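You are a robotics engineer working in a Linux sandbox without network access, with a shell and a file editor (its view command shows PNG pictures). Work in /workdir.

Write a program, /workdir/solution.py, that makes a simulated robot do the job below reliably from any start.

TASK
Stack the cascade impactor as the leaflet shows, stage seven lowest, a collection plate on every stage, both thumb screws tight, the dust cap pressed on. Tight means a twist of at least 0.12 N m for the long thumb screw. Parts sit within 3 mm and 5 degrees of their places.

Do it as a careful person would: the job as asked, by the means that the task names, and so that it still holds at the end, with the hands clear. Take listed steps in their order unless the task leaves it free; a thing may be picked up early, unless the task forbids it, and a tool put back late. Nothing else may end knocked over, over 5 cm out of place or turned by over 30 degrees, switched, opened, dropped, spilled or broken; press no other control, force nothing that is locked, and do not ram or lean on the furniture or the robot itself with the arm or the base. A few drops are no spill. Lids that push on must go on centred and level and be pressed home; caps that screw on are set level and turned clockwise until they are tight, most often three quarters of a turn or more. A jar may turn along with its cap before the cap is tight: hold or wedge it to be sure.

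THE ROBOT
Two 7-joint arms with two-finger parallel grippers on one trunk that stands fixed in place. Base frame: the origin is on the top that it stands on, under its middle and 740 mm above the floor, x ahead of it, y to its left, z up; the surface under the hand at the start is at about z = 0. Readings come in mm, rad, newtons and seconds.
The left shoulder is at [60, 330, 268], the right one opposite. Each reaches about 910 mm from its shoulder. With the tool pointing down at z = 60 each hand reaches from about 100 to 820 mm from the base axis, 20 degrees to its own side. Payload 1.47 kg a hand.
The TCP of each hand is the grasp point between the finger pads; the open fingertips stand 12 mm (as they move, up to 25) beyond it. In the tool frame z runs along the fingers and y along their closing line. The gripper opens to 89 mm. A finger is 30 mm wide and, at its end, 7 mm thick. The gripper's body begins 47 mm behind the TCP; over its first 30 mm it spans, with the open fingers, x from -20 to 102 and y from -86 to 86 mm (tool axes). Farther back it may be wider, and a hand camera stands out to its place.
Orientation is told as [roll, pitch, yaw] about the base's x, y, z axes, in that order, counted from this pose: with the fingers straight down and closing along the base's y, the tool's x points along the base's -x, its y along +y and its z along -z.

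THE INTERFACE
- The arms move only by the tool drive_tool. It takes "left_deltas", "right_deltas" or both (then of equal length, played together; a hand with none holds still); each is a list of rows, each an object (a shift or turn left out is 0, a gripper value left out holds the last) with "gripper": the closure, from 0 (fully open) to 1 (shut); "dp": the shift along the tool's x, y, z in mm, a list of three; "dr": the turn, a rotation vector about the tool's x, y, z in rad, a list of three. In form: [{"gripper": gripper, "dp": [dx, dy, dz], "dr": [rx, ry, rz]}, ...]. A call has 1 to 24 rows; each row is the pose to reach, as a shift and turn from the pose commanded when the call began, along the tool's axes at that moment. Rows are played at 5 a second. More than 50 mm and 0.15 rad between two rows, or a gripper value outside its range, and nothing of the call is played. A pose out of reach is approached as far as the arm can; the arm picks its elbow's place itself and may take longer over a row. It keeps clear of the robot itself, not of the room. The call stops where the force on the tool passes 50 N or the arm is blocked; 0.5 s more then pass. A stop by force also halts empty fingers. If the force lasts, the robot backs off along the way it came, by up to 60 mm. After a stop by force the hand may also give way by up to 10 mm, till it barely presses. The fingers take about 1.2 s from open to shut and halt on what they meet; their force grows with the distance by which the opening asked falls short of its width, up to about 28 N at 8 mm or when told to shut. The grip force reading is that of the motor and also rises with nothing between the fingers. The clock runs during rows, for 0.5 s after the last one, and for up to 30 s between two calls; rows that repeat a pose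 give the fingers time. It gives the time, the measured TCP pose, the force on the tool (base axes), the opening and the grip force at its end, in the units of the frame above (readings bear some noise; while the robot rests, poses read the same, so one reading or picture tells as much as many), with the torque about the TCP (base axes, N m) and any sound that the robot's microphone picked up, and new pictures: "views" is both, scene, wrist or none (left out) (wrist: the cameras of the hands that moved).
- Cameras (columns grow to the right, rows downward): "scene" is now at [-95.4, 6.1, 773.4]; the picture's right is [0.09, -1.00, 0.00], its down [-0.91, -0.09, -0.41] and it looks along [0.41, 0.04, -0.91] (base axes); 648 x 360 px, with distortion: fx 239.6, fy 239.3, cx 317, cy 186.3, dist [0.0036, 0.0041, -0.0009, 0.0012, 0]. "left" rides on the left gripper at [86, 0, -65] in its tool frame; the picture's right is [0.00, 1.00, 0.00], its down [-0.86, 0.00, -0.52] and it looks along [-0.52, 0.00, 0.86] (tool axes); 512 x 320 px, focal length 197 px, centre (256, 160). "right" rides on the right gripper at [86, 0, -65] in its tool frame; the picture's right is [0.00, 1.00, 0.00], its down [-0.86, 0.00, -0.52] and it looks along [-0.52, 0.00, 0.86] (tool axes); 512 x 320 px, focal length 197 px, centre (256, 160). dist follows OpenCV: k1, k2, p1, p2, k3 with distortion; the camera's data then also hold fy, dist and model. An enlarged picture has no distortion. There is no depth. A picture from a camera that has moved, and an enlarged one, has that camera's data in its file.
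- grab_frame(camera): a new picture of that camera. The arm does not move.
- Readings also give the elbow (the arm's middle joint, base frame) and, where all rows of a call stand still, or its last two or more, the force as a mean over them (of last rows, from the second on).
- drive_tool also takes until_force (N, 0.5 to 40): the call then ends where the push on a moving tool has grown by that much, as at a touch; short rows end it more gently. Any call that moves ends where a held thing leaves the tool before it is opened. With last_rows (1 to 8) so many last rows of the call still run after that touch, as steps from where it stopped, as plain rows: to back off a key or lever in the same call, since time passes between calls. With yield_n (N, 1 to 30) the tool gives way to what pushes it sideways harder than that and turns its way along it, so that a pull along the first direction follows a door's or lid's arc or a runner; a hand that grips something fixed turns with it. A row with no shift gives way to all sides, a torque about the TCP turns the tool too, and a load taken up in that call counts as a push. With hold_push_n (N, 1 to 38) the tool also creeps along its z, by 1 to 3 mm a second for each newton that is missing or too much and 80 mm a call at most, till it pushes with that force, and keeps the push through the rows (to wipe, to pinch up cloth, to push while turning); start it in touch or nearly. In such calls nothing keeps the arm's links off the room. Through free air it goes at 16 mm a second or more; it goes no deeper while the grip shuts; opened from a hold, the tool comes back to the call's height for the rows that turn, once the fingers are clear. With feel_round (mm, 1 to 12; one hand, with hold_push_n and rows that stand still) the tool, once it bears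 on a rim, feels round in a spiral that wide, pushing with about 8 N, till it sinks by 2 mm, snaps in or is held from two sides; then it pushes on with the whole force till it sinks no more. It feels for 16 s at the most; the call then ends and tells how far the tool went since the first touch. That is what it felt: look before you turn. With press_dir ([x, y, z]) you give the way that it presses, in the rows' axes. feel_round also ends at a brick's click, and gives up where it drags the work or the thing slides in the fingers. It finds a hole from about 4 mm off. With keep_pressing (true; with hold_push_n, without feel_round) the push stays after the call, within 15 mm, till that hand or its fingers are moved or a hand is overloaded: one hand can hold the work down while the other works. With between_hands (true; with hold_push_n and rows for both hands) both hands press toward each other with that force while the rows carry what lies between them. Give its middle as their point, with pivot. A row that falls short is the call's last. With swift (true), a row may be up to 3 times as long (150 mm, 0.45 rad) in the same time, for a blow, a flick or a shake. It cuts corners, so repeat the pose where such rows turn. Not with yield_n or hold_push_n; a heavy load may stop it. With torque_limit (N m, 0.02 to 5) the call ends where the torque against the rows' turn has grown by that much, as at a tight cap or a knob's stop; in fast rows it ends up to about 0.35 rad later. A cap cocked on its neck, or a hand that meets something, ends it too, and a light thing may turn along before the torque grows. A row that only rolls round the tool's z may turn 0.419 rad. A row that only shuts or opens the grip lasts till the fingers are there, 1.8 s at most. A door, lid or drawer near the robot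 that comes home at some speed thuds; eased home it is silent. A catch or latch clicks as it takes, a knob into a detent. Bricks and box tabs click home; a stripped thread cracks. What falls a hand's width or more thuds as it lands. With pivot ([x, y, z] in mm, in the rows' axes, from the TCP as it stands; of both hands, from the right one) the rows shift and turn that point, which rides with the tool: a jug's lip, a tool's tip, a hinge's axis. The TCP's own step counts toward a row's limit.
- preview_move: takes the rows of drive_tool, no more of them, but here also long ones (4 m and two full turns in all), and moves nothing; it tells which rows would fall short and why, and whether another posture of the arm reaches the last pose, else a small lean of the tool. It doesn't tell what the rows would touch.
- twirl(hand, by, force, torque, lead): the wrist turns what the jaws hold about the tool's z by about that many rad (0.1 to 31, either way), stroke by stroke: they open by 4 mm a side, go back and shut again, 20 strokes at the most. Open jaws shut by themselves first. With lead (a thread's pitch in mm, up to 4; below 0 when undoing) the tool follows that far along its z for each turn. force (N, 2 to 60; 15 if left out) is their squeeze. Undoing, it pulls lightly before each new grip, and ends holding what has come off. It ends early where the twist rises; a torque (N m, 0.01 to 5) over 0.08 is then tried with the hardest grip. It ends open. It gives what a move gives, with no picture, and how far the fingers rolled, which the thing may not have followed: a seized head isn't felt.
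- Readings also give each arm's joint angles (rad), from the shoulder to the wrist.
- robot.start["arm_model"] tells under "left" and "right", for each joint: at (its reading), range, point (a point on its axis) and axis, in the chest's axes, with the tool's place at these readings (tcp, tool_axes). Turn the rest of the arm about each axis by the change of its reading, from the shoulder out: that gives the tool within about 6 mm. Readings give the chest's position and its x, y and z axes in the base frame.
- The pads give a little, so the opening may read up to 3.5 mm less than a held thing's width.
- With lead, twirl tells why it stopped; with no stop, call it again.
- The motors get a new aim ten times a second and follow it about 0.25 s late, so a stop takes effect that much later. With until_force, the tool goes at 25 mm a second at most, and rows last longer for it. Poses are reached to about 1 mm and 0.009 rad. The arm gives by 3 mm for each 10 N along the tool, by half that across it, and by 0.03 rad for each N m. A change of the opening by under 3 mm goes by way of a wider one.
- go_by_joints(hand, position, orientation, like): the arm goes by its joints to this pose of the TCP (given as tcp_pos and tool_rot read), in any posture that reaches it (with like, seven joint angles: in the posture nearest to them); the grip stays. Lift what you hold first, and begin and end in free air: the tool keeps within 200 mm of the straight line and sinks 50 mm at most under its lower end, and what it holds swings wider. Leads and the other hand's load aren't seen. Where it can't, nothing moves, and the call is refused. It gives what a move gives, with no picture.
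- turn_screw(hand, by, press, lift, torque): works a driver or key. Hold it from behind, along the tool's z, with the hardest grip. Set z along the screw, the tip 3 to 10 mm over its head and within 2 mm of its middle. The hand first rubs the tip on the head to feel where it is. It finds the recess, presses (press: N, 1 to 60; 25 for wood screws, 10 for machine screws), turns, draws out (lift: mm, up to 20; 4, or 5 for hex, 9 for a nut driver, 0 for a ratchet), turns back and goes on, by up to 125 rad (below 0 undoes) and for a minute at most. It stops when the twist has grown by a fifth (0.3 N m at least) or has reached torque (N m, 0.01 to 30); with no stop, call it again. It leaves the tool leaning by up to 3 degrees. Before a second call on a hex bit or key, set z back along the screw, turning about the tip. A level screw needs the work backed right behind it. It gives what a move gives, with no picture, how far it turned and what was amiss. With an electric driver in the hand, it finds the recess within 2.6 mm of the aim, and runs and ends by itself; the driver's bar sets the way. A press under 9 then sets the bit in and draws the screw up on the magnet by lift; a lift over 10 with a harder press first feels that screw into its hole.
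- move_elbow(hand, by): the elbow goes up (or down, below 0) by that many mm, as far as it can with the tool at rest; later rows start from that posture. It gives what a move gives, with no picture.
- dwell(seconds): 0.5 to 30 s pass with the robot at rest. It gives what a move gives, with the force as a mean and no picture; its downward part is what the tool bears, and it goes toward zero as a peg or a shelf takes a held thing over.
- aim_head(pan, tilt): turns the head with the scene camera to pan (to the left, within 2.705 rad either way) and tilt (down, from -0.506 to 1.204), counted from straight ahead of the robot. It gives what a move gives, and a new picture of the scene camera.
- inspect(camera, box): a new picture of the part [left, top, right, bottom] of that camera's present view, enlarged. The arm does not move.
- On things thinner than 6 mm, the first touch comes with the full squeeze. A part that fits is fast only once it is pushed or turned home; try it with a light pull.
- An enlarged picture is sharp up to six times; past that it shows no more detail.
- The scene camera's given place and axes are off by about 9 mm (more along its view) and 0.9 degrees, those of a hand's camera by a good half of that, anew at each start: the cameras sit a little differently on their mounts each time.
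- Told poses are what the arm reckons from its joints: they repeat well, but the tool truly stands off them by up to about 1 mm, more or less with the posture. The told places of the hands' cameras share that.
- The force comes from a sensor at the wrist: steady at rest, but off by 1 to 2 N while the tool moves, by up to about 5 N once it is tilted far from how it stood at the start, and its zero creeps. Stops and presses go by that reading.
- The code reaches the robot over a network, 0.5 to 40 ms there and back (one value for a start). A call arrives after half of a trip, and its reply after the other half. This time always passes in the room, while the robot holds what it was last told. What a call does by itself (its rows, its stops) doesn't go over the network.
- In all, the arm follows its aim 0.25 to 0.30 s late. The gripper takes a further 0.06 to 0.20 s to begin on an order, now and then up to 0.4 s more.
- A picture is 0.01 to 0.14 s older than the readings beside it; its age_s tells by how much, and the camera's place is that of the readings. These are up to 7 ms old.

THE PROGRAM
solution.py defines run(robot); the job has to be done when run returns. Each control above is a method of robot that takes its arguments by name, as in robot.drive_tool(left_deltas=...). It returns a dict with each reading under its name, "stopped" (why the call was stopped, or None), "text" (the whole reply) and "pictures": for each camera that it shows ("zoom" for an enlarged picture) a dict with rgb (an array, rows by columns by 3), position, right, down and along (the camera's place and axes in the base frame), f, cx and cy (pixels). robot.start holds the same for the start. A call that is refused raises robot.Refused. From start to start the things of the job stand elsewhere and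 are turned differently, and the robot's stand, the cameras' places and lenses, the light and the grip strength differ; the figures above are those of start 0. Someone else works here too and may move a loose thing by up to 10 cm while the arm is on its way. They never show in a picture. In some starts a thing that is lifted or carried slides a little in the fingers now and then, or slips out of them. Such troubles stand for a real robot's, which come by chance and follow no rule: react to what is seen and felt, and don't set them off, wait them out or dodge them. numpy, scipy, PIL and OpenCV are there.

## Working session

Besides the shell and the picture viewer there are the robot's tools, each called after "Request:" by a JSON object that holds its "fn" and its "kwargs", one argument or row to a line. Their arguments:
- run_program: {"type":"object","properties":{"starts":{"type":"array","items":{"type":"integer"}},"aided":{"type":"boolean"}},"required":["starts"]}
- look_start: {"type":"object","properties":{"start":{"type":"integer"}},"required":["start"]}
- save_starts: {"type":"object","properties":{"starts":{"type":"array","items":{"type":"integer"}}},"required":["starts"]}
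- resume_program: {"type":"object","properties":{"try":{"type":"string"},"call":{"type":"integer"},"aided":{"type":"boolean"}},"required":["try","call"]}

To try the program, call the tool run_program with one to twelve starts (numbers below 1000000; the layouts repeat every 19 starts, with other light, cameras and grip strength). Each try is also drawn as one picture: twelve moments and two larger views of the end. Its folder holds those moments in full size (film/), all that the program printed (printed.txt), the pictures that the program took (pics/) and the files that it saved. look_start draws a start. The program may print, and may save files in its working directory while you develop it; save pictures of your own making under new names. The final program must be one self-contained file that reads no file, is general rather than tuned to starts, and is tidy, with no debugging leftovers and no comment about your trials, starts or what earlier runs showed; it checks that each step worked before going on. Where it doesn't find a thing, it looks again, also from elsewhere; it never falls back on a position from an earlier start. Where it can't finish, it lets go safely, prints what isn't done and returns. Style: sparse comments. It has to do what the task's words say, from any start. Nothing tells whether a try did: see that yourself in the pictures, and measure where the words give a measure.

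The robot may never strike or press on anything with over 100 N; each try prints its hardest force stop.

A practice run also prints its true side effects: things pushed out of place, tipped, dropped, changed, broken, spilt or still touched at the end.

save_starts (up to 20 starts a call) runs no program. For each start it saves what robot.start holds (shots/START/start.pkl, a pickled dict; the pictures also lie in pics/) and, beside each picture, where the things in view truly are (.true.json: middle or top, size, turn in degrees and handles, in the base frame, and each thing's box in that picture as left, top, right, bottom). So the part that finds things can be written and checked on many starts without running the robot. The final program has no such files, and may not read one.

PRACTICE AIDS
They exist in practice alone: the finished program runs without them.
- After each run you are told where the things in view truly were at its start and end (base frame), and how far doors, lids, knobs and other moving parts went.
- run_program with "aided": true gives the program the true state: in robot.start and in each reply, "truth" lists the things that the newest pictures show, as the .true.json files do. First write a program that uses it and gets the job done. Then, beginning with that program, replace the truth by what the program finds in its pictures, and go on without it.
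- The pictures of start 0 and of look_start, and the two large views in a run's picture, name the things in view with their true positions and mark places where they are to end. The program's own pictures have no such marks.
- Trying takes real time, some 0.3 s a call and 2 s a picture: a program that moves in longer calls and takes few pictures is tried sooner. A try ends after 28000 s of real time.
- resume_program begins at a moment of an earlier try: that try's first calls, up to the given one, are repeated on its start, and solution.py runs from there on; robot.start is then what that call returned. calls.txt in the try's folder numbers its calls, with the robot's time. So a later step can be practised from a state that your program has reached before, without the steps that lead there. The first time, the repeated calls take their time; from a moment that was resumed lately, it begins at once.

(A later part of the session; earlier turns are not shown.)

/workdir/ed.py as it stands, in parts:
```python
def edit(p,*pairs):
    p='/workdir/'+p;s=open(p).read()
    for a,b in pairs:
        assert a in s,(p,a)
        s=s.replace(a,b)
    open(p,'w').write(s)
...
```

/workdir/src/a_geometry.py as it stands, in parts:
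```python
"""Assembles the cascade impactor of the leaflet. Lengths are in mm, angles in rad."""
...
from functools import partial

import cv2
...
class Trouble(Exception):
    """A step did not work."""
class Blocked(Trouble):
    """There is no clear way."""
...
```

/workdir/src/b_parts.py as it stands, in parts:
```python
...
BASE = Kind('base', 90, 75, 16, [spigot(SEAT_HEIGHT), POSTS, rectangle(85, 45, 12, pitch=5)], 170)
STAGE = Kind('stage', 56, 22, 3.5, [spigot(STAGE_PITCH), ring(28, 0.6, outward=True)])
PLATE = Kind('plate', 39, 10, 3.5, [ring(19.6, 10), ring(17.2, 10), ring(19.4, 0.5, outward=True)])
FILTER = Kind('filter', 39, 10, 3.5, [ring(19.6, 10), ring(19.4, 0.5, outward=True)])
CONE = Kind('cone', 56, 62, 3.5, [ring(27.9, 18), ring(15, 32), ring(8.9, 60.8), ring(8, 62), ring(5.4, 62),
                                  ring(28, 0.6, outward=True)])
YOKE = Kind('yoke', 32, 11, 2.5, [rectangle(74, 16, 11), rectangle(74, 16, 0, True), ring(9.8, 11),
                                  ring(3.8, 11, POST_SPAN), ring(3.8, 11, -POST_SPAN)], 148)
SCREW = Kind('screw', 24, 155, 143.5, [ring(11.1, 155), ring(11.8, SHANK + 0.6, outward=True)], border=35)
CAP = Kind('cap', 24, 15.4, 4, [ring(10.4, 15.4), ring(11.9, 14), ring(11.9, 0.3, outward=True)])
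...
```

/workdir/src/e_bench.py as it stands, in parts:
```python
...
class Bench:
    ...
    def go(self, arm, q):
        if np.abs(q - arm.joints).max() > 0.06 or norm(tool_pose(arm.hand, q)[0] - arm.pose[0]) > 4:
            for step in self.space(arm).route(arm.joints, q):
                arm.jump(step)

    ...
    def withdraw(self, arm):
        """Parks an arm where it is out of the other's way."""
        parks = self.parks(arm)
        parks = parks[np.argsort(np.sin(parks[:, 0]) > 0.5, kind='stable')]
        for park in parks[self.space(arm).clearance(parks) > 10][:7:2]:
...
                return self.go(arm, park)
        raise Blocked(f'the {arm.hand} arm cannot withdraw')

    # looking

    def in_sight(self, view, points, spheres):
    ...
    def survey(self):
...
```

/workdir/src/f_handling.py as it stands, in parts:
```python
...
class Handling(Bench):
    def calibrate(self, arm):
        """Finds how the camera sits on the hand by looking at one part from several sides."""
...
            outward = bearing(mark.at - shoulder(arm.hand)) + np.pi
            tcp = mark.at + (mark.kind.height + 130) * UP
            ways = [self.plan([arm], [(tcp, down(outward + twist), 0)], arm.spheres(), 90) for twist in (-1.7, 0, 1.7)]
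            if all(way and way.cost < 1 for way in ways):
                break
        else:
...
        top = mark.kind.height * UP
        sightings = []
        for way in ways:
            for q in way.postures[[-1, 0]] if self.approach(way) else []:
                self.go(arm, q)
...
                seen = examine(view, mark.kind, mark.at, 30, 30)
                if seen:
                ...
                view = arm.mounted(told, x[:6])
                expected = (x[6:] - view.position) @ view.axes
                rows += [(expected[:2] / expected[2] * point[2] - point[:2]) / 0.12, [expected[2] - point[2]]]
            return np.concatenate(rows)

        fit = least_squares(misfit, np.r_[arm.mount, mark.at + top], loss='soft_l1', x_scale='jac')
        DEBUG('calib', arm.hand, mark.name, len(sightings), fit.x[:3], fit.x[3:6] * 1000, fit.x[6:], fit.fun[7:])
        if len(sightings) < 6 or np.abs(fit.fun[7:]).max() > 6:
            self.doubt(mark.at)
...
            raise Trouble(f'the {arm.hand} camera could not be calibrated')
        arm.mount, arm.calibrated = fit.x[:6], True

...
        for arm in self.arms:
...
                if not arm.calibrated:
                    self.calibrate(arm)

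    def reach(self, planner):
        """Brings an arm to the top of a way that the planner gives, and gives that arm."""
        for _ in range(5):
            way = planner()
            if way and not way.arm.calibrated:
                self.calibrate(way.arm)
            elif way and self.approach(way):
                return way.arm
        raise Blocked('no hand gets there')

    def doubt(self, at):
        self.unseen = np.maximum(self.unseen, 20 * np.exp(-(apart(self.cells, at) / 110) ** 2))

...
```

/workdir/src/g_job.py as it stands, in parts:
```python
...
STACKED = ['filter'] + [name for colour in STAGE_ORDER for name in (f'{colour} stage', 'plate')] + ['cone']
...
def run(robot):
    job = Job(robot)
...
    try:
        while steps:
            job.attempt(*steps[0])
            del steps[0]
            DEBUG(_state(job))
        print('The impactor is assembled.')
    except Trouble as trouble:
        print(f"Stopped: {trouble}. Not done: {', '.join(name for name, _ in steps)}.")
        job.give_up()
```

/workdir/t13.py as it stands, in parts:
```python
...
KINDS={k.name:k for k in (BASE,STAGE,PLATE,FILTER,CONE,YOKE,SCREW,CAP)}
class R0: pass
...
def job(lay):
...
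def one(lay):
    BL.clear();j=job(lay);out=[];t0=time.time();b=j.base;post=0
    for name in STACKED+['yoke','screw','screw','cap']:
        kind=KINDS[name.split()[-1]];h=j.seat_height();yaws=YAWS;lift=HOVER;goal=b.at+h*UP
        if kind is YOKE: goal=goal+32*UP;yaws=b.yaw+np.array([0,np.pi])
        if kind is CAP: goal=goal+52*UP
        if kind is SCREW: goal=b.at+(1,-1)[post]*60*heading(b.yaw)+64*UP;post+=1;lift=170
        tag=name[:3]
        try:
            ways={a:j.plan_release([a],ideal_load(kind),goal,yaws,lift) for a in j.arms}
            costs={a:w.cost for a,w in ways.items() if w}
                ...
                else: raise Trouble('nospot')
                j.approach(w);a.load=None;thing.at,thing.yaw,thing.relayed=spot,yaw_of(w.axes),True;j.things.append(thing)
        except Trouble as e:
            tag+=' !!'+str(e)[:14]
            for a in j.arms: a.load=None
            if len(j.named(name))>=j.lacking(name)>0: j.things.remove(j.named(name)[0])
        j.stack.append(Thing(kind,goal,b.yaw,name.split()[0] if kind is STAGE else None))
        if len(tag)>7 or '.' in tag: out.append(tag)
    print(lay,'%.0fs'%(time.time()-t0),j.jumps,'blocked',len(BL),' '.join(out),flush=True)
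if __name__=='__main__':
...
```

```bash
cd /workdir && python3 - <<'E'
from ed import *
edit('src/f_handling.py',("        marks = [thing for thing in self.things + self.stack[-3:] if thing.kind in (CAP, SCREW)]\n        marks += [thing for thing in self.things if thing.kind in (STAGE, PLATE, FILTER, CONE)]\n",
"        marks = [thing for thing in self.things if thing.kind not in (BASE, YOKE)]\n"),
("            self.doubt(mark.at)\n            raise Trouble(f'the {arm.hand} camera could not","            self.doubt(mark.at)\n            self.failed_ways += ways\n            raise Trouble(f'the {arm.hand} camera could not"),
("            raise Trouble(f'nothing to calibrate","            raise Blocked(f'nothing to calibrate"),
("    def reach(self, planner):",'''    def prepare(self):
        if self.cells is None:
            self.survey()
        for arm in self.arms:
            with suppress(Blocked):
                if not arm.calibrated:
                    self.calibrate(arm)

    def reach(self, planner):'''))
edit('src/a_geometry.py',("from functools import partial\n","from contextlib import suppress\nfrom functools import partial\n"))
edit('src/e_bench.py',('''            try:
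                return self.go(arm, park)
            except Blocked:
                pass
''','''            with suppress(Blocked):
                return self.go(arm, park)
'''))
edit('src/g_job.py',("job.survey)]","job.prepare)]"))
edit('t13.py',("in STEPS:","in STACKED+['yoke','screw','screw','cap']:"),("class R0: pass","class R0: pass\nimport lib;lib.DEBUG=lambda *a:BL.append(1);BL=[]"),("j.jumps,' '","j.jumps,'blocked',len(BL),' '"),("j=job(lay);","BL.clear();j=job(lay);"))
E
python3 build.py dev/hooks.py dev/full.py; (OMP_NUM_THREADS=1 python3 t13.py > tmp/plan.txt 2>&1 &) ; sleep 100; cut -c1-300 tmp/plan.txt
```

```text
1851 lines
multiprocessing.pool.RemoteTraceback: 
"""
Traceback (most recent call last):
  File "/workdir/t13.py", line 27, in one
    kind=KINDS[name.split()[-1]];h=j.seat_height();yaws=YAWS;lift=HOVER;goal=b.at+h*UP
                                   ^^^^^^^^^^^^^
AttributeError: 'Job' object has no attribute 'seat_height'
"""

The above exception was the direct cause of the following exception:

Traceback (most recent call last):
  File "/workdir/t13.py", line 60, in <module>
    with Pool(2) as p: p.map(one,[int(x) for x in sys.argv[1:]] or sorted(M),1)
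                       ~~~~~^^^^^^^^^^^^^^^^^^^^^^^^^^^^^^^^^^^^^^^^^^^^^^^^^^^
AttributeError: 'Job' object has no attribute 'seat_height'
```

```bash
cd /workdir && ls && wc -l src/*.py && cat src/g_job.py
```

```text
build.py
chk.py
data.py
dev
ed.py
exp_common.py
kin0.py
lib.py
lib0.py
mont.py
pics
runs
shots
solution.py
src
start0
t1.py
t10.py
t11.py
t12.py
t13.py
t14.py
t15.py
t16.py
t17.py
t18.py
t19.py
t2.py
t20.py
t21.py
t22.py
t23.py
t24.py
t3.py
t4.py
t5.py
t6.py
t7.py
t8.py
t9.py
tmp
vw.py
  321 src/a_geometry.py
  104 src/b_parts.py
  311 src/c_vision.py
  179 src/d_arm.py
  259 src/e_bench.py
  273 src/f_handling.py
  336 src/g_job.py
 1783 total


# ---------------------------------------------------------------- the job

STACKED = ['filter'] + [name for colour in STAGE_ORDER for name in (f'{colour} stage', 'plate')] + ['cone']
TIGHT = 0.18
YOKE_TOP = SEAT_HEIGHT + len(STAGE_ORDER) * STAGE_PITCH + CONE_SHOULDER + YOKE.height
SCREW_START, SCREW_HOME, CAP_DEPTH = 71.0, 65.3, 11.0


def kind_of(name):
    return {'filter': FILTER, 'plate': PLATE, 'cone': CONE}.get(name, STAGE)


def limited(vector, length):
    return unit(vector) * min(norm(vector), length)


class Job(Handling):
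    @property
    def base(self):
        return self.find('base')[0]

    def stacked(self, kind):
        return [thing for thing in self.stack if thing.kind is kind]

    def seat(self):
        """The middle of the shoulder on which the next stage rests."""
        stages = self.stacked(STAGE)
        return stages[-1].at + STAGE_PITCH * UP if stages else self.base.at + SEAT_HEIGHT * UP

    def locate(self, arm, outline, at, yaw=0.0, slack=8, sweep=0.0, depth=1.5):
        """The place and turn of an outline on the stack, whose height is known."""
        view = arm.close_up(at + outline[:, 0] @ turn(2, yaw).T, slack + 3)
        found, axes, score = view.fit(outline, at, turn(2, yaw), slack, depth, (0, 0, sweep))
        DEBUG('locate', at, found - at, round(yaw_of(axes) - wrap(yaw), 3), score)
        if score < 0.18:
            raise Trouble('the stack is not as it should be')
        return found, yaw_of(axes)

    def locate_seat(self, arm):
        at = self.locate(arm, spigot(0), self.seat(), slack=8 if self.stack else 25)[0]
        if not self.stacked(STAGE):
            self.base.at[:2], self.base.rough = at[:2], False
        return at

    def fetch(self, name, kind, goal, yaws=lambda: YAWS, lift=HOVER):
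        """Brings a part over its place, handing it on by way of the table where one arm cannot do it."""
        ways = {arm: self.plan_release([arm], ideal_load(kind), goal(), yaws(), lift) for arm in self.arms}
        costs = {arm: way.cost for arm, way in ways.items() if way}
        if not costs:
            raise Blocked(f'no hand gets at the place of the {name}')
        placers = {arm: costs[arm] - min(costs.values()) for arm in sorted(costs, key=costs.get)}
        for _ in range(3):
            arm = next((arm for arm in self.arms if arm.load), None) or self.pick(name, placers)
            upright = abs(arm.load.axes[0, 2]) < 0.1 or kind is SCREW
            for _ in range(3 * upright):
                way = self.plan_release([arm], arm.load, goal(), yaws(), lift)
                if way and self.approach(way):
                    return arm, yaw_of(way.axes)
            self.set_aside(arm, list(placers))
        raise Trouble(f'the {name} could not be brought to its place')

    def stack_part(self, name):
        kind = kind_of(name)
        inlay = kind in (PLATE, FILTER)
        rest = LUG_HEIGHT * UP * inlay
        arm, yaw = self.fetch(name, kind, lambda: self.seat() + rest)
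        for _ in range(4):
            self.check_load(arm)
            goal = self.locate_seat(arm) + rest
            # the play of each joint is used to keep the stack plumb
            plumb = limited((self.base.at - goal) * [0.7, 0.7, 0], 0 if inlay else 0.45)
            gap = self.lower(arm, goal + plumb, yaw, 5 if inlay else 8)
            DEBUG('placed', name, 'gap', gap, arm.read('force'), arm.pose[0] + arm.pose[1] @ arm.load.at - goal, 'drift', (goal - self.base.at)[:2])
            if gap > (2.2 if inlay else 3):
                arm.shift((HOVER - gap) * UP, step=15)
                continue
            thing = self.let_go(arm)
            at = self.locate(arm, kind.outline, goal)[0]
            if apart(at, goal) < 1.7:
                thing.at = np.r_[at[:2], (self.seat() + rest)[2]]
                return self.stack.append(thing)
            thing.at = at + 2 * UP
            if not self.take(arm, thing, arm.aim[1]):
                break
        raise Trouble(f'the {name} does not go into its seat')

    def step_aside(self, arm, distance):
        """Shifts the hand along the fingers' closing line, to the freer side, so as to see past the load."""
        tcp, axes = arm.aim
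        places = [tcp + side * distance * axes[:, 1] for side in (1, -1)]
        q, reached = follow(arm.hand, np.array([arm.joints] * 2), np.array(places), axes)
        room = np.where(reached, self.space(arm).clearance(q), -1)
        if room.max() < 3 or not arm.move(places[np.argmax(np.minimum(room, 30) - awkwardness(q))]):
            raise Trouble('no room to look past the load')

    def fit_yoke(self):
        base, cone = self.base, self.stacked(CONE)[0]
        arm, yaw = self.fetch('yoke', YOKE, lambda: cone.at + CONE_SHOULDER * UP, lambda: base.yaw + YAWS[::12])
        for _ in range(4):
            self.step_aside(arm, 85)
            self.check_load(arm)
            goal = self.locate(arm, CONE.outline, cone.at)[0] + CONE_SHOULDER * UP
            foot, base.yaw = self.locate(arm, FOOTPRINT, base.at, base.yaw, 3, 0.12)
            base.at[:2], cone.at[:2] = foot[:2], goal[:2]
            yaw += wrap(base.yaw - yaw, np.pi)
            gap = self.lower(arm, goal, yaw, 33)
            DEBUG('placed yoke gap', gap, arm.read('force'), arm.pose[0] + arm.pose[1] @ arm.load.at - goal, 'drift', (goal - base.at)[:2])
            if gap < 5:
                yoke = self.let_go(arm)
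                yoke.at = cone.at + CONE_SHOULDER * UP
                yoke.yaw = self.locate(arm, YOKE.outline, yoke.at, base.yaw, 3, 0.12)[1]
                return self.stack.append(yoke)
            arm.shift((HOVER - gap) * UP, step=8)
        raise Trouble('the yoke does not go over the tube')

    def post(self, side):
        return self.base.at + side * POST_SPAN * heading(self.base.yaw)

    def yoke_slope(self, arm, side):
        """How far the yoke's end at this side is tipped down."""
        yoke = self.stacked(YOKE)[0]
        view = arm.close_up(yoke.at + YOKE.outline[:, 0] @ turn(2, yoke.yaw).T)
        at, axes, score = view.fit(YOKE.outline, yoke.at, turn(2, yoke.yaw), 3, 0, (0, 0.12, 0.12))
        DEBUG('yoke', at - yoke.at, round(yaw_of(axes) - wrap(yoke.yaw), 3), round(-side * axes[2, 0], 3), score)
        yoke.yaw = yaw_of(axes)
        return -side * axes[2, 0]

    def enter_yoke(self, arm, side, yaw):
        """Threads the held screw through the yoke, which would tip unfelt if the tip missed the hole."""
        yoke = self.stacked(YOKE)[0]
        for nudge in (0, 0, 0.7, -0.7, 1.4, -1.4):
            self.check_load(arm)
            level = self.yoke_slope(arm, side)
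            hole = yoke.at + side * POST_SPAN * heading(yoke.yaw) + YOKE.height * UP
            arm.move(*arm.load.tool_pose(hole + 24 * UP, yaw), step=10)
            view = arm.close_up(hole, 15)
            self.check_tip(arm, view, 4)
            hole, _, score = view.fit(YOKE_HOLE, hole, np.eye(3), 5, pivot=np.zeros(3))
            DEBUG('hole', hole, score)
            if score < 0.2:
                continue
            aim = hole + nudge * heading(yaw)
            arm.move(*arm.load.tool_pose(aim + 2.5 * UP, yaw), step=5)
            arm.settle(arm.load.at, aim, 0.2)
            if arm.shift(-6.5 * UP, step=0.8, until_force=3) and self.yoke_slope(arm, side) - level < 0.045:
                if arm.shift(-25 * UP, step=2, until_force=3):
                    return hole
            arm.move(arm.load.tool_pose(aim + 30 * UP, yaw)[0], step=3)
        raise Trouble('the screw does not go through the yoke')

    def insert_screw(self, side):
        arm, yaw = self.fetch('screw', SCREW, lambda: self.post(side) + SCREW_HOME * UP, lift=170)
        hole = self.enter_yoke(arm, side, yaw)
        along = heading(self.base.yaw)
        slant = (self.post(side) - hole) @ along
        post = self.post(side) - (slant - np.clip(slant, -1.5, 1.5)) * along
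        arm.move(arm.load.tool_pose(post + (YOKE_TOP - 45) * UP, yaw)[0], step=4, until_force=3)
        for aim in [post, *(post + 2.5 * heading(YAWS[::6]))]:
            if arm.move(arm.load.tool_pose(aim + (POST_HEIGHT + 4) * UP, yaw)[0], step=5, until_force=4):
                arm.shift(-14 * UP, step=1, until_force=4)
            DEBUG('post', arm.height_over(post), arm.read('force'))
            if abs(arm.height_over(post) - SCREW_START + 0.5) < 2.6:
                break
            arm.shift(max(POST_HEIGHT + 4 - arm.height_over(post), 3) * UP, step=3)
        else:
            raise Trouble('the screw does not find its post')
        screw, arm.load = Thing(SCREW, aim + SCREW_START * UP), None
        self.stack.append(screw)
        arm.grip(SCREW.width + FINGER_GAP)
        arm.move(grasp_pose(SCREW, screw.at, DOWN), down(yaw), step=5)
        self.run_down(arm, screw)
        arm.shift(80 * UP, step=15)

    def run_down(self, arm, screw):
        """Spins a screw in with long, light strokes until it is nearly home."""
        while screw.at[2] > SCREW_HOME + 0.5:
            stroke = min(5.6, (screw.at[2] - SCREW_HOME - 0.3) / THREAD_PITCH * 2 * np.pi)
            arm.roll(-stroke / 2 - joint_signs(arm.hand)[6] * arm.joints[6], SCREW.width + 8)
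            if not arm.roll(stroke, SCREW.width - 3, torque_limit=0.08):
                break
            screw.at[2] -= stroke / (2 * np.pi) * THREAD_PITCH
            arm.grip(SCREW.width + 8)
            arm.move(grasp_pose(SCREW, screw.at, DOWN))
        DEBUG('run down to', screw.at[2])
        arm.grip(SCREW.width + FINGER_GAP)

    def tighten(self, side):
        screw = min(self.stacked(SCREW), key=lambda thing: apart(thing.at, self.post(side)))
        arm = self.reach(lambda: self.plan_grasp(screw, self.arms, [0.0]))
        arm.grip(SCREW.width + FINGER_GAP)
        seen = examine(arm.close_up(screw.at + SCREW.outline[:, 0], SCREW.border), SCREW, screw.at, 10)
        DEBUG('knob', screw.at, seen and (seen.at, seen.score))
        if seen and apart(seen.at, screw.at) < 4:
            screw.at = seen.at
        tcp = grasp_pose(SCREW, screw.at, DOWN)
        if not (arm.move(tcp + 20 * UP, step=15) and arm.move(tcp, step=4, until_force=5)):
            raise Trouble('the knob is not where it should be')
        for torque in (TIGHT, TIGHT, 0.8 * TIGHT, 0.8 * TIGHT):
            if arm.twirl(11.0, torque):
                break
            arm.move(tcp)
        else:
            raise Trouble('the screw does not get tight')
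        arm.grip(SCREW.width + FINGER_GAP)
        arm.shift(80 * UP, step=15)
        self.check_home(arm, side)

    def check_home(self, arm, side):
        """A knob that is not down on the yoke seems shifted away from the camera."""
        cone = self.stacked(CONE)[0]
        tube = self.locate(arm, TUBE_TOP, cone.at + CONE.height * UP, depth=0)[0]
        home = self.post(side) + SCREW_HOME * UP + (tube - cone.at) * [1, 1, 0]
        view = arm.close_up(home + SCREW.outline[:, 0], SCREW.border)
        at = view.fit(SCREW.outline, home, np.eye(3), 10)[0]
        ray = at + SCREW.height * UP - view.position
        DEBUG('home', at - home, 'proud', -(at - home)[:2] @ ray[:2] / (ray[:2] @ ray[:2]) * ray[2])

    def put_cap(self):
        cone = self.stacked(CONE)[0]
        arm, yaw = self.fetch('cap', CAP, lambda: cone.at + (CONE.height - CAP_DEPTH) * UP)
        for _ in range(4):
            self.check_load(arm)
            goal = self.locate(arm, TUBE_TOP, cone.at + CONE.height * UP, depth=0)[0] - CAP_DEPTH * UP
            gap = self.lower(arm, goal, yaw, CAP_DEPTH + 3)
            DEBUG('cap', gap, arm.read('force'))
            if gap < CAP_DEPTH / 2:
                cap = self.let_go(arm)
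                cap.at = goal
                return self.stack.append(cap)
            arm.shift((HOVER - gap) * UP, step=15)
        raise Trouble('the cap does not go over the tube')

    def press_cap(self):
        cap = self.stacked(CAP)[0]
        arm = self.reach(lambda: self.plan_grasp(cap, self.arms, [0.0]))
        arm.grip(50)
        top = self.locate(arm, CAP.outline, cap.at, depth=0)[0] + (CAP.height + fingertip(4)) * UP
        arm.grip(4)
        if arm.move(top + 30 * UP, step=15) and arm.move(top + 4 * UP, step=5, until_force=4):
            arm.shift(-9 * UP, step=1, until_force=4)
            arm.drive([{}] * 10, hold_push_n=22)
        proud, push = arm.pose[0][2] - top[2], arm.read('force')[2]
        DEBUG('pressed', arm.pose[0] - top, arm.read('force'))
        arm.shift(HOVER * UP, step=15)
        if abs(proud) > 3 or push < 15:
            raise Trouble('the cap is not home')

    def review_stack(self, name):
        """Looks whether the stack is still in its place, and whether the next part has come to lie on it."""
        base, cones = self.base, self.stacked(CONE)
        outline, top = (TUBE_TOP, cones[0].at + CONE.height * UP) if cones else (spigot(0), self.seat())
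        poses = [(top + 150 * UP, down(yaw), 0) for yaw in YAWS]
        arm = self.reach(lambda: self.plan([a for a in self.arms if a.calibrated], poses, hand_spheres(FULL_OPENING), 0))
        arm.grip(FULL_OPENING)
        outline = np.vstack([outline + np.outer([1, 0, 0], top[2] * UP), FOOTPRINT])
        view = arm.picture()
        fits = [view.fit(outline, base.at + by, turn(2, base.yaw), 16, 0, (0, 0, 0.5))
                for by in grid(*[np.arange(-105, 106, 30)] * 2, [0])]
        at, axes, score = max(fits, key=lambda fit: fit[2])
        DEBUG('review', base.at, at, base.yaw, yaw_of(axes), score)
        if score > 0.2 and apart(at, base.at) > 3:
            twist, origin = wrap(yaw_of(axes) - base.yaw), base.at
            for thing in self.stack + [base]:
                thing.at, thing.yaw = at + turn(2, twist) @ (thing.at - origin), thing.yaw + twist
        self.scan(view, False)
        if name in STACKED:
            kind = kind_of(name)
            at = self.seat() + 3 * UP
            seen = examine(arm.close_up(at + kind.outline[:, 0], 25), kind, at, 20, 2)
            DEBUG('on top', seen and (seen.name, seen.at, seen.score))
            if seen and seen.name == name and seen.score > 0.3:
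                seen.relayed = True
                self.things.append(seen)

    def free_hands(self, keep=None):
        """Lifts the hands clear, and puts down what they still hold."""
        for arm in self.arms:
            arm.aim = arm.pose
            if arm.load and arm.call('dwell', seconds=1.5) and not arm.holds():
                arm.load = None
                self.doubt(arm.pose[0])
            if not arm.load and arm.opening < 30:
                arm.grip(min(arm.read('grip_width') + FINGER_GAP, FULL_OPENING))
            for _ in range(5):
                if self.space(arm).clearance(arm.joints)[0] < 10 and arm.pose[0][2] < 400 or arm.pose[0][2] < 130:
                    arm.shift(45 * UP, step=5)
        for arm in self.arms:
            if arm.load and arm.load.thing.kind is not keep:
                self.set_aside(arm, self.arms)

    def attempt(self, name, step):
        done = len(self.stack)
        for trial in range(6):
            try:
                if trial:
                    self.free_hands(keep=SCREW)
                    if any(arm.calibrated for arm in self.arms):
                        self.review_stack(name)
                return len(self.stack) > done or step()
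            except Trouble as trouble:
                print(f'{name}: {trouble}')
                DEBUG('TROUBLE', name, trouble)
        raise Trouble('gave up after six attempts')

    def give_up(self):
        try:
            self.free_hands()
        except Trouble:
            for arm in self.arms:
                if arm.load:
                    arm.load = None
                    arm.shift(-arm.pose[0][2] * UP, step=5, until_force=3)
                    arm.grip(FULL_OPENING)
                    arm.shift(HOVER * UP)

    def steps(self):
        return ([(name, partial(self.stack_part, name)) for name in STACKED] + [('yoke', self.fit_yoke)]
                + [('screw', partial(self.insert_screw, side)) for side in (1, -1)]
                + [('tightening', partial(self.tighten, side)) for side in (-1, 1)]
                + [('cap', self.put_cap), ('pressing the cap', self.press_cap)])


def run(robot):
    job = Job(robot)
    steps = [('survey', job.prepare)] + job.steps()
    try:
        while steps:
            job.attempt(*steps[0])
            del steps[0]
            DEBUG(_state(job))
        print('The impactor is assembled.')
    except Trouble as trouble:
        print(f"Stopped: {trouble}. Not done: {', '.join(name for name, _ in steps)}.")
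        job.give_up()
```

```bash
cd /workdir && cat src/f_handling.py
```

```text
# ---------------------------------------------------------------- taking parts up and setting them down

YAWS = np.arange(24) * np.pi / 12
LEANS = ([0.0], [-0.2, 0.25], [-0.4, 0.5, 0.75])
FINGER_GAP = 11.0


def grasp_pose(kind, at, axes):
    """The TCP for a grasp; leaning fingers take the part near their lower corner."""
    dip = axes[2, 0]
    contact = np.array([-np.clip(40 * dip, -8, 8), 0, fingertip(kind.width)])
    return at + (kind.bite + 5 * abs(dip)) * UP - axes @ contact


def grasp_poses(thing, leans):
    yaws = thing.yaw + np.array([0, np.pi]) if thing.kind is YOKE else YAWS
    turned = [(down(yaw, lean), abs(lean)) for yaw in yaws for lean in leans]
    return [(grasp_pose(thing.kind, thing.at, axes), axes, cost) for axes, cost in turned]


def fingers_for(kind):
    return hand_spheres(kind.width + FINGER_GAP, kind.width)


def ideal_load(kind):
    return Load(Thing(kind, np.zeros(3)), (grasp_pose(kind, np.zeros(3), DOWN), DOWN), np.zeros(3), np.eye(3))


def yaw_of(axes):
    return bearing(axes[:, 1]) - np.pi / 2


class Handling(Bench):
    def calibrate(self, arm):
        """Finds how the camera sits on the hand by looking at one part from several sides."""
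        marks = [thing for thing in self.things if thing.kind not in (BASE, YOKE)]
        for mark in sorted(marks, key=lambda t: abs(apart(t.at, shoulder(arm.hand)) - 380) - 300 * (t.kind is STAGE)):
            outward = bearing(mark.at - shoulder(arm.hand)) + np.pi
            tcp = mark.at + (mark.kind.height + 130) * UP
            ways = [self.plan([arm], [(tcp, down(outward + twist), 0)], arm.spheres(), 90) for twist in (-1.7, 0, 1.7)]
            if all(way and way.cost < 1 for way in ways):
                break
        else:
            raise Blocked(f'nothing to calibrate the {arm.hand} camera on')
        top = mark.kind.height * UP
        sightings = []
        for way in ways:
            for q in way.postures[[-1, 0]] if self.approach(way) else []:
                self.go(arm, q)
                view = arm.close_up(mark.at + mark.kind.outline[:, 0], 28 + mark.kind.border)
                seen = examine(view, mark.kind, mark.at, 30, 30)
                if seen:
                    at = view.fit(seen.kind.outline, seen.at, np.eye(3), 2, 6)[0]
                    sightings.append((view.told, (at + top - view.position) @ view.axes))
                    mark.at[:2] = np.mean([told.position + told.axes @ point for told, point in sightings], 0)[:2]

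        def misfit(x):
            rows = [x[:3] / [6, 6, 12], x[3:6] / 0.012, [(x[8] - mark.at[2] - top[2]) / 0.5]]
            for told, point in sightings:
                view = arm.mounted(told, x[:6])
                expected = (x[6:] - view.position) @ view.axes
                rows += [(expected[:2] / expected[2] * point[2] - point[:2]) / 0.12, [expected[2] - point[2]]]
            return np.concatenate(rows)

        fit = least_squares(misfit, np.r_[arm.mount, mark.at + top], loss='soft_l1', x_scale='jac')
        DEBUG('calib', arm.hand, mark.name, len(sightings), fit.x[:3], fit.x[3:6] * 1000, fit.x[6:], fit.fun[7:])
        if len(sightings) < 6 or np.abs(fit.fun[7:]).max() > 6:
            self.doubt(mark.at)
            self.failed_ways += ways
            raise Trouble(f'the {arm.hand} camera could not be calibrated')
        arm.mount, arm.calibrated = fit.x[:6], True

    def prepare(self):
        if self.cells is None:
            self.survey()
        for arm in self.arms:
            with suppress(Blocked):
                if not arm.calibrated:
                    self.calibrate(arm)

    def reach(self, planner):
        """Brings an arm to the top of a way that the planner gives, and gives that arm."""
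        for _ in range(5):
            way = planner()
            if way and not way.arm.calibrated:
                self.calibrate(way.arm)
            elif way and self.approach(way):
                return way.arm
        raise Blocked('no hand gets there')

    def doubt(self, at):
        self.unseen = np.maximum(self.unseen, 20 * np.exp(-(apart(self.cells, at) / 110) ** 2))

    def find(self, name):
        for _ in range(7):
            if self.named(name):
                return self.named(name)
            self.look_elsewhere()
        raise Trouble(f'the {name} is nowhere to be seen')

    def plan_grasp(self, thing, arms, leans):
        lift = 80 if thing.kind is SCREW else HOVER
        return self.plan(arms, grasp_poses(thing, leans), fingers_for(thing.kind), lift, thing)

    def plan_release(self, arms, load, at, yaws, lift=HOVER):
        poses = [(*load.tool_pose(at, yaw), 0) for yaw in yaws]
        return self.plan(arms, poses, fingers_for(load.thing.kind), lift, raised=8)

    def choose(self, things, placers):
        """The part to take and the way to it: upright and by an arm that can also place it, where possible."""
        options = []
        for leans in LEANS:
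            for thing in things:
                for arm in placers if thing.kind is SCREW else sorted(self.arms, key=lambda a: a not in placers):
                    way = self.plan_grasp(thing, [arm], leans)
                    if way:
                        options.append((way.cost + placers.get(arm, 0.7) + 0.7 * any(leans), thing, way))
                if options and min(option[0] for option in options) < 2:
                    break
            else:
                continue
            break
        if not options:
            raise Blocked(f'no hand gets at the {things[0].name}')
        return min(options, key=lambda option: option[0])[1:]

    def pick(self, name, placers):
        """Takes a part up, and gives the arm that holds it."""
        for _ in range(9):
            base = self.find('base')[0]
            thing, way = self.choose(sorted(self.find(name), key=lambda t: (not t.relayed, apart(t.at, base.at))), placers)
            arm, kind, planned = way.arm, thing.kind, thing.at.copy()
            if not arm.calibrated:
                self.calibrate(arm)
                continue
            if not self.approach(way):
                continue
            arm.grip(max(kind.width + FINGER_GAP, 50))
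            self.scan(arm.picture(), False)
            thing = min(self.named(name) or [thing], key=lambda t: apart(t.at, planned))
            if apart(thing.at, planned) > 25:
                continue
            slack = 22 if thing.rough else 8
            view = arm.close_up(thing.at + kind.outline[:, 0] @ turn(2, thing.yaw).T, slack + kind.border)
            seen = examine(view, kind, thing.at, slack, 4, thing.yaw)
            DEBUG('seen', name, arm.hand, planned, seen and (seen.name, seen.at, round(seen.score, 2)), 'cost %.2f' % way.cost, way.postures[0])
            if not seen or not seen.resembles(thing):
                self.things = [t for t in self.things if t is not thing]
                self.doubt(planned)
                continue
            top = seen.at + kind.height * UP
            seen.at = view.on_plane(view.pixels(top), planned[2] + kind.height) - kind.height * UP
            self.note(seen)
            if thing in self.things:
                self.things[self.things.index(thing)] = seen
            if seen.name == name:
                if self.take(arm, seen, way.axes):
                    return arm
                self.failed_ways.append(way)
        raise Trouble(f'the {name} could not be taken up')

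    def take(self, arm, thing, axes):
        """Grasps a part that stands below the hand and lifts it; tells whether that worked."""
        kind = thing.kind
        if kind is YOKE:
            axes = turn(2, wrap(thing.yaw - yaw_of(axes), np.pi)) @ axes
        tcp = grasp_pose(kind, thing.at, axes)
        above = np.r_[tcp[:2], arm.aim[0][2]]
        if not hand_fits(fingers_for(kind), tcp, axes, np.linspace(0, above[2] - tcp[2], 6), self.blocks(thing), -1):
            return False
        if not (arm.reaches(tcp, axes) and arm.move(above, axes)):
            return False
        arm.grip(kind.width + FINGER_GAP)
        there = arm.move(tcp + 45 * UP, step=20) and arm.move(tcp, step=5, until_force=5)
        if there:
            arm.settle(np.zeros(3), tcp, 0.8, level=True)
        width = arm.grip(0) if there else 0
        DEBUG('grip', there, width, arm.read('finger_force'), arm.read('force'), arm.pose[0] - tcp)
        if not -4.5 < width - kind.width < 1.5:
            arm.grip(kind.width + FINGER_GAP)
            arm.move(above)
            return False
        self.things = [other for other in self.things if other is not thing]
        arm.load = Load(thing, arm.pose, thing.at, turn(2, yaw_of(axes)))
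        arm.load.at[1], arm.load.axes = 0, axes.T @ turn(2, yaw_of(axes))
        arm.move(above, step=12)
        return True

    def check_load(self, arm):
        """Measures how the part sits in the fingers."""
        load, kind = arm.load, arm.load.thing.kind
        if not arm.holds():
            raise Dropped(f'the {load.thing.name} has slipped out')
        tcp, axes = arm.pose
        view = arm.close_up(tcp + (load.at + kind.outline[:, 0] @ load.axes.T) @ axes.T, kind.border + 3)
        tcp, axes = view.tool
        at, turned, score = view.fit(kind.outline, tcp + axes @ load.at, axes @ load.axes, (14, 1.5), 8)
        tipped = view.fit(kind.outline, at, turned, (3, 0.5), 4, (0, 0.3, 0))
        DEBUG('load', load.at, (at - tcp) @ axes, round(score, 2), (tipped[0] - tcp) @ axes, rotvec(turned.T @ tipped[1])[1].round(3), round(tipped[2], 2))
        if kind is not SCREW and tipped[2] > 1.15 * score and norm(rotvec(turned.T @ tipped[1])) > 0.03:
            at, turned, score = tipped
        if score < 0.15:
            raise Trouble(f'the {load.thing.name} sits badly in the fingers')
        arm.load = Load(load.thing, view.tool, at, turned)
        if kind is SCREW:
            self.check_tip(arm, arm.close_up(at, 30), 22)

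    def check_tip(self, arm, view, slack):
        """Measures how the held screw slants."""
        tcp, axes = view.tool
        at, turned = tcp + axes @ arm.load.at, axes @ arm.load.axes
        tip, _, score = view.fit(SCREW_TIP, at, turned, slack, pivot=np.zeros(3))
        DEBUG('tip', (tip - tcp) @ axes, score)
        if score < 0.2:
            raise Trouble('the screw sits badly in the fingers')
        knob = at + SCREW.height * turned[:, 2]
        up = unit(knob - tip)
        arm.load = Load(arm.load.thing, view.tool, knob - SCREW.height * up, spin(np.cross(turned[:, 2], up)) @ turned)

    def lower(self, arm, goal, yaw, entry, force=5.0):
        """Lowers the load until it touches, and tells how far above the goal that is."""
        tcp, axes = arm.load.tool_pose(goal, yaw)
        if not (arm.move(np.r_[tcp[:2], arm.aim[0][2]], axes) and arm.move(tcp + (entry + 22) * UP, step=15)):
            raise Trouble(f'the way down with the {arm.load.thing.name} was cut short')
        if arm.move(tcp + entry * UP, step=4, until_force=force):
            arm.settle(arm.load.at, goal)
            arm.shift(-(entry + 4) * UP, step=0.8, until_force=force)
        return arm.height_over(goal)

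    def let_go(self, arm, rise=HOVER):
        thing, arm.load = arm.load.thing, None
        arm.grip(thing.kind.width + FINGER_GAP)
        arm.shift(rise * UP, step=15)
        return thing

    def free_spots(self, thing, arms):
        hull = cv2.convexHull(np.array(self.on_table)[:, :2].astype(np.float32))
        cells = grid(np.arange(100, 650, 12.0), np.arange(-650, 651, 12.0), [0.0])
        cells = cells[[cv2.pointPolygonTest(hull, tuple(cell[:2]), False) > 0 for cell in cells]]
        room = block_distance(cells - 20 * UP, self.blocks()) - thing.kind.length / 2
        strain = sum(np.maximum(np.abs(apart(cells, shoulder(arm.hand)) - 400) - 120, 0) for arm in arms)
        spots = []
        for k in np.argsort(strain / 4 - np.minimum(room, 45) + apart(cells, arms[0].pose[0]) / 50):
            if room[k] > 8 and all(apart(cells[k], spot) > 40 for spot in spots):
                spots.append(cells[k])
        return spots[:10]

    def set_aside(self, arm, takers):
        """Sets the load down on a free spot from which one of these arms can take it upright."""
        thing = arm.load.thing
        for spot in [thing.at] * 2 if thing.kind is SCREW else self.free_spots(thing, [arm, takers[0]]):
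            way = self.plan_release([arm], arm.load, spot, YAWS)
            yaw = way and yaw_of(way.axes)
            if not way or not self.plan_grasp(Thing(thing.kind, spot, yaw), takers, LEANS[0]):
                continue
            if not self.approach(way):
                continue
            self.scan(arm.picture(), False)
            if not spot[2] and block_distance(spot - 20 * UP, self.blocks()) < thing.kind.length / 2 + 4:
                continue
            self.check_load(arm)
            gap = self.lower(arm, spot, yaw, STAND_HEIGHT if thing.kind is SCREW else 4)
            DEBUG('aside', spot, gap)
            if gap > 4:
                arm.shift(HOVER * UP)
                continue
            self.let_go(arm)
            thing.at, thing.yaw, thing.relayed = spot.copy(), yaw, True
            self.things.append(thing)
            return
        raise Blocked(f'no free spot for the {thing.name}')
```

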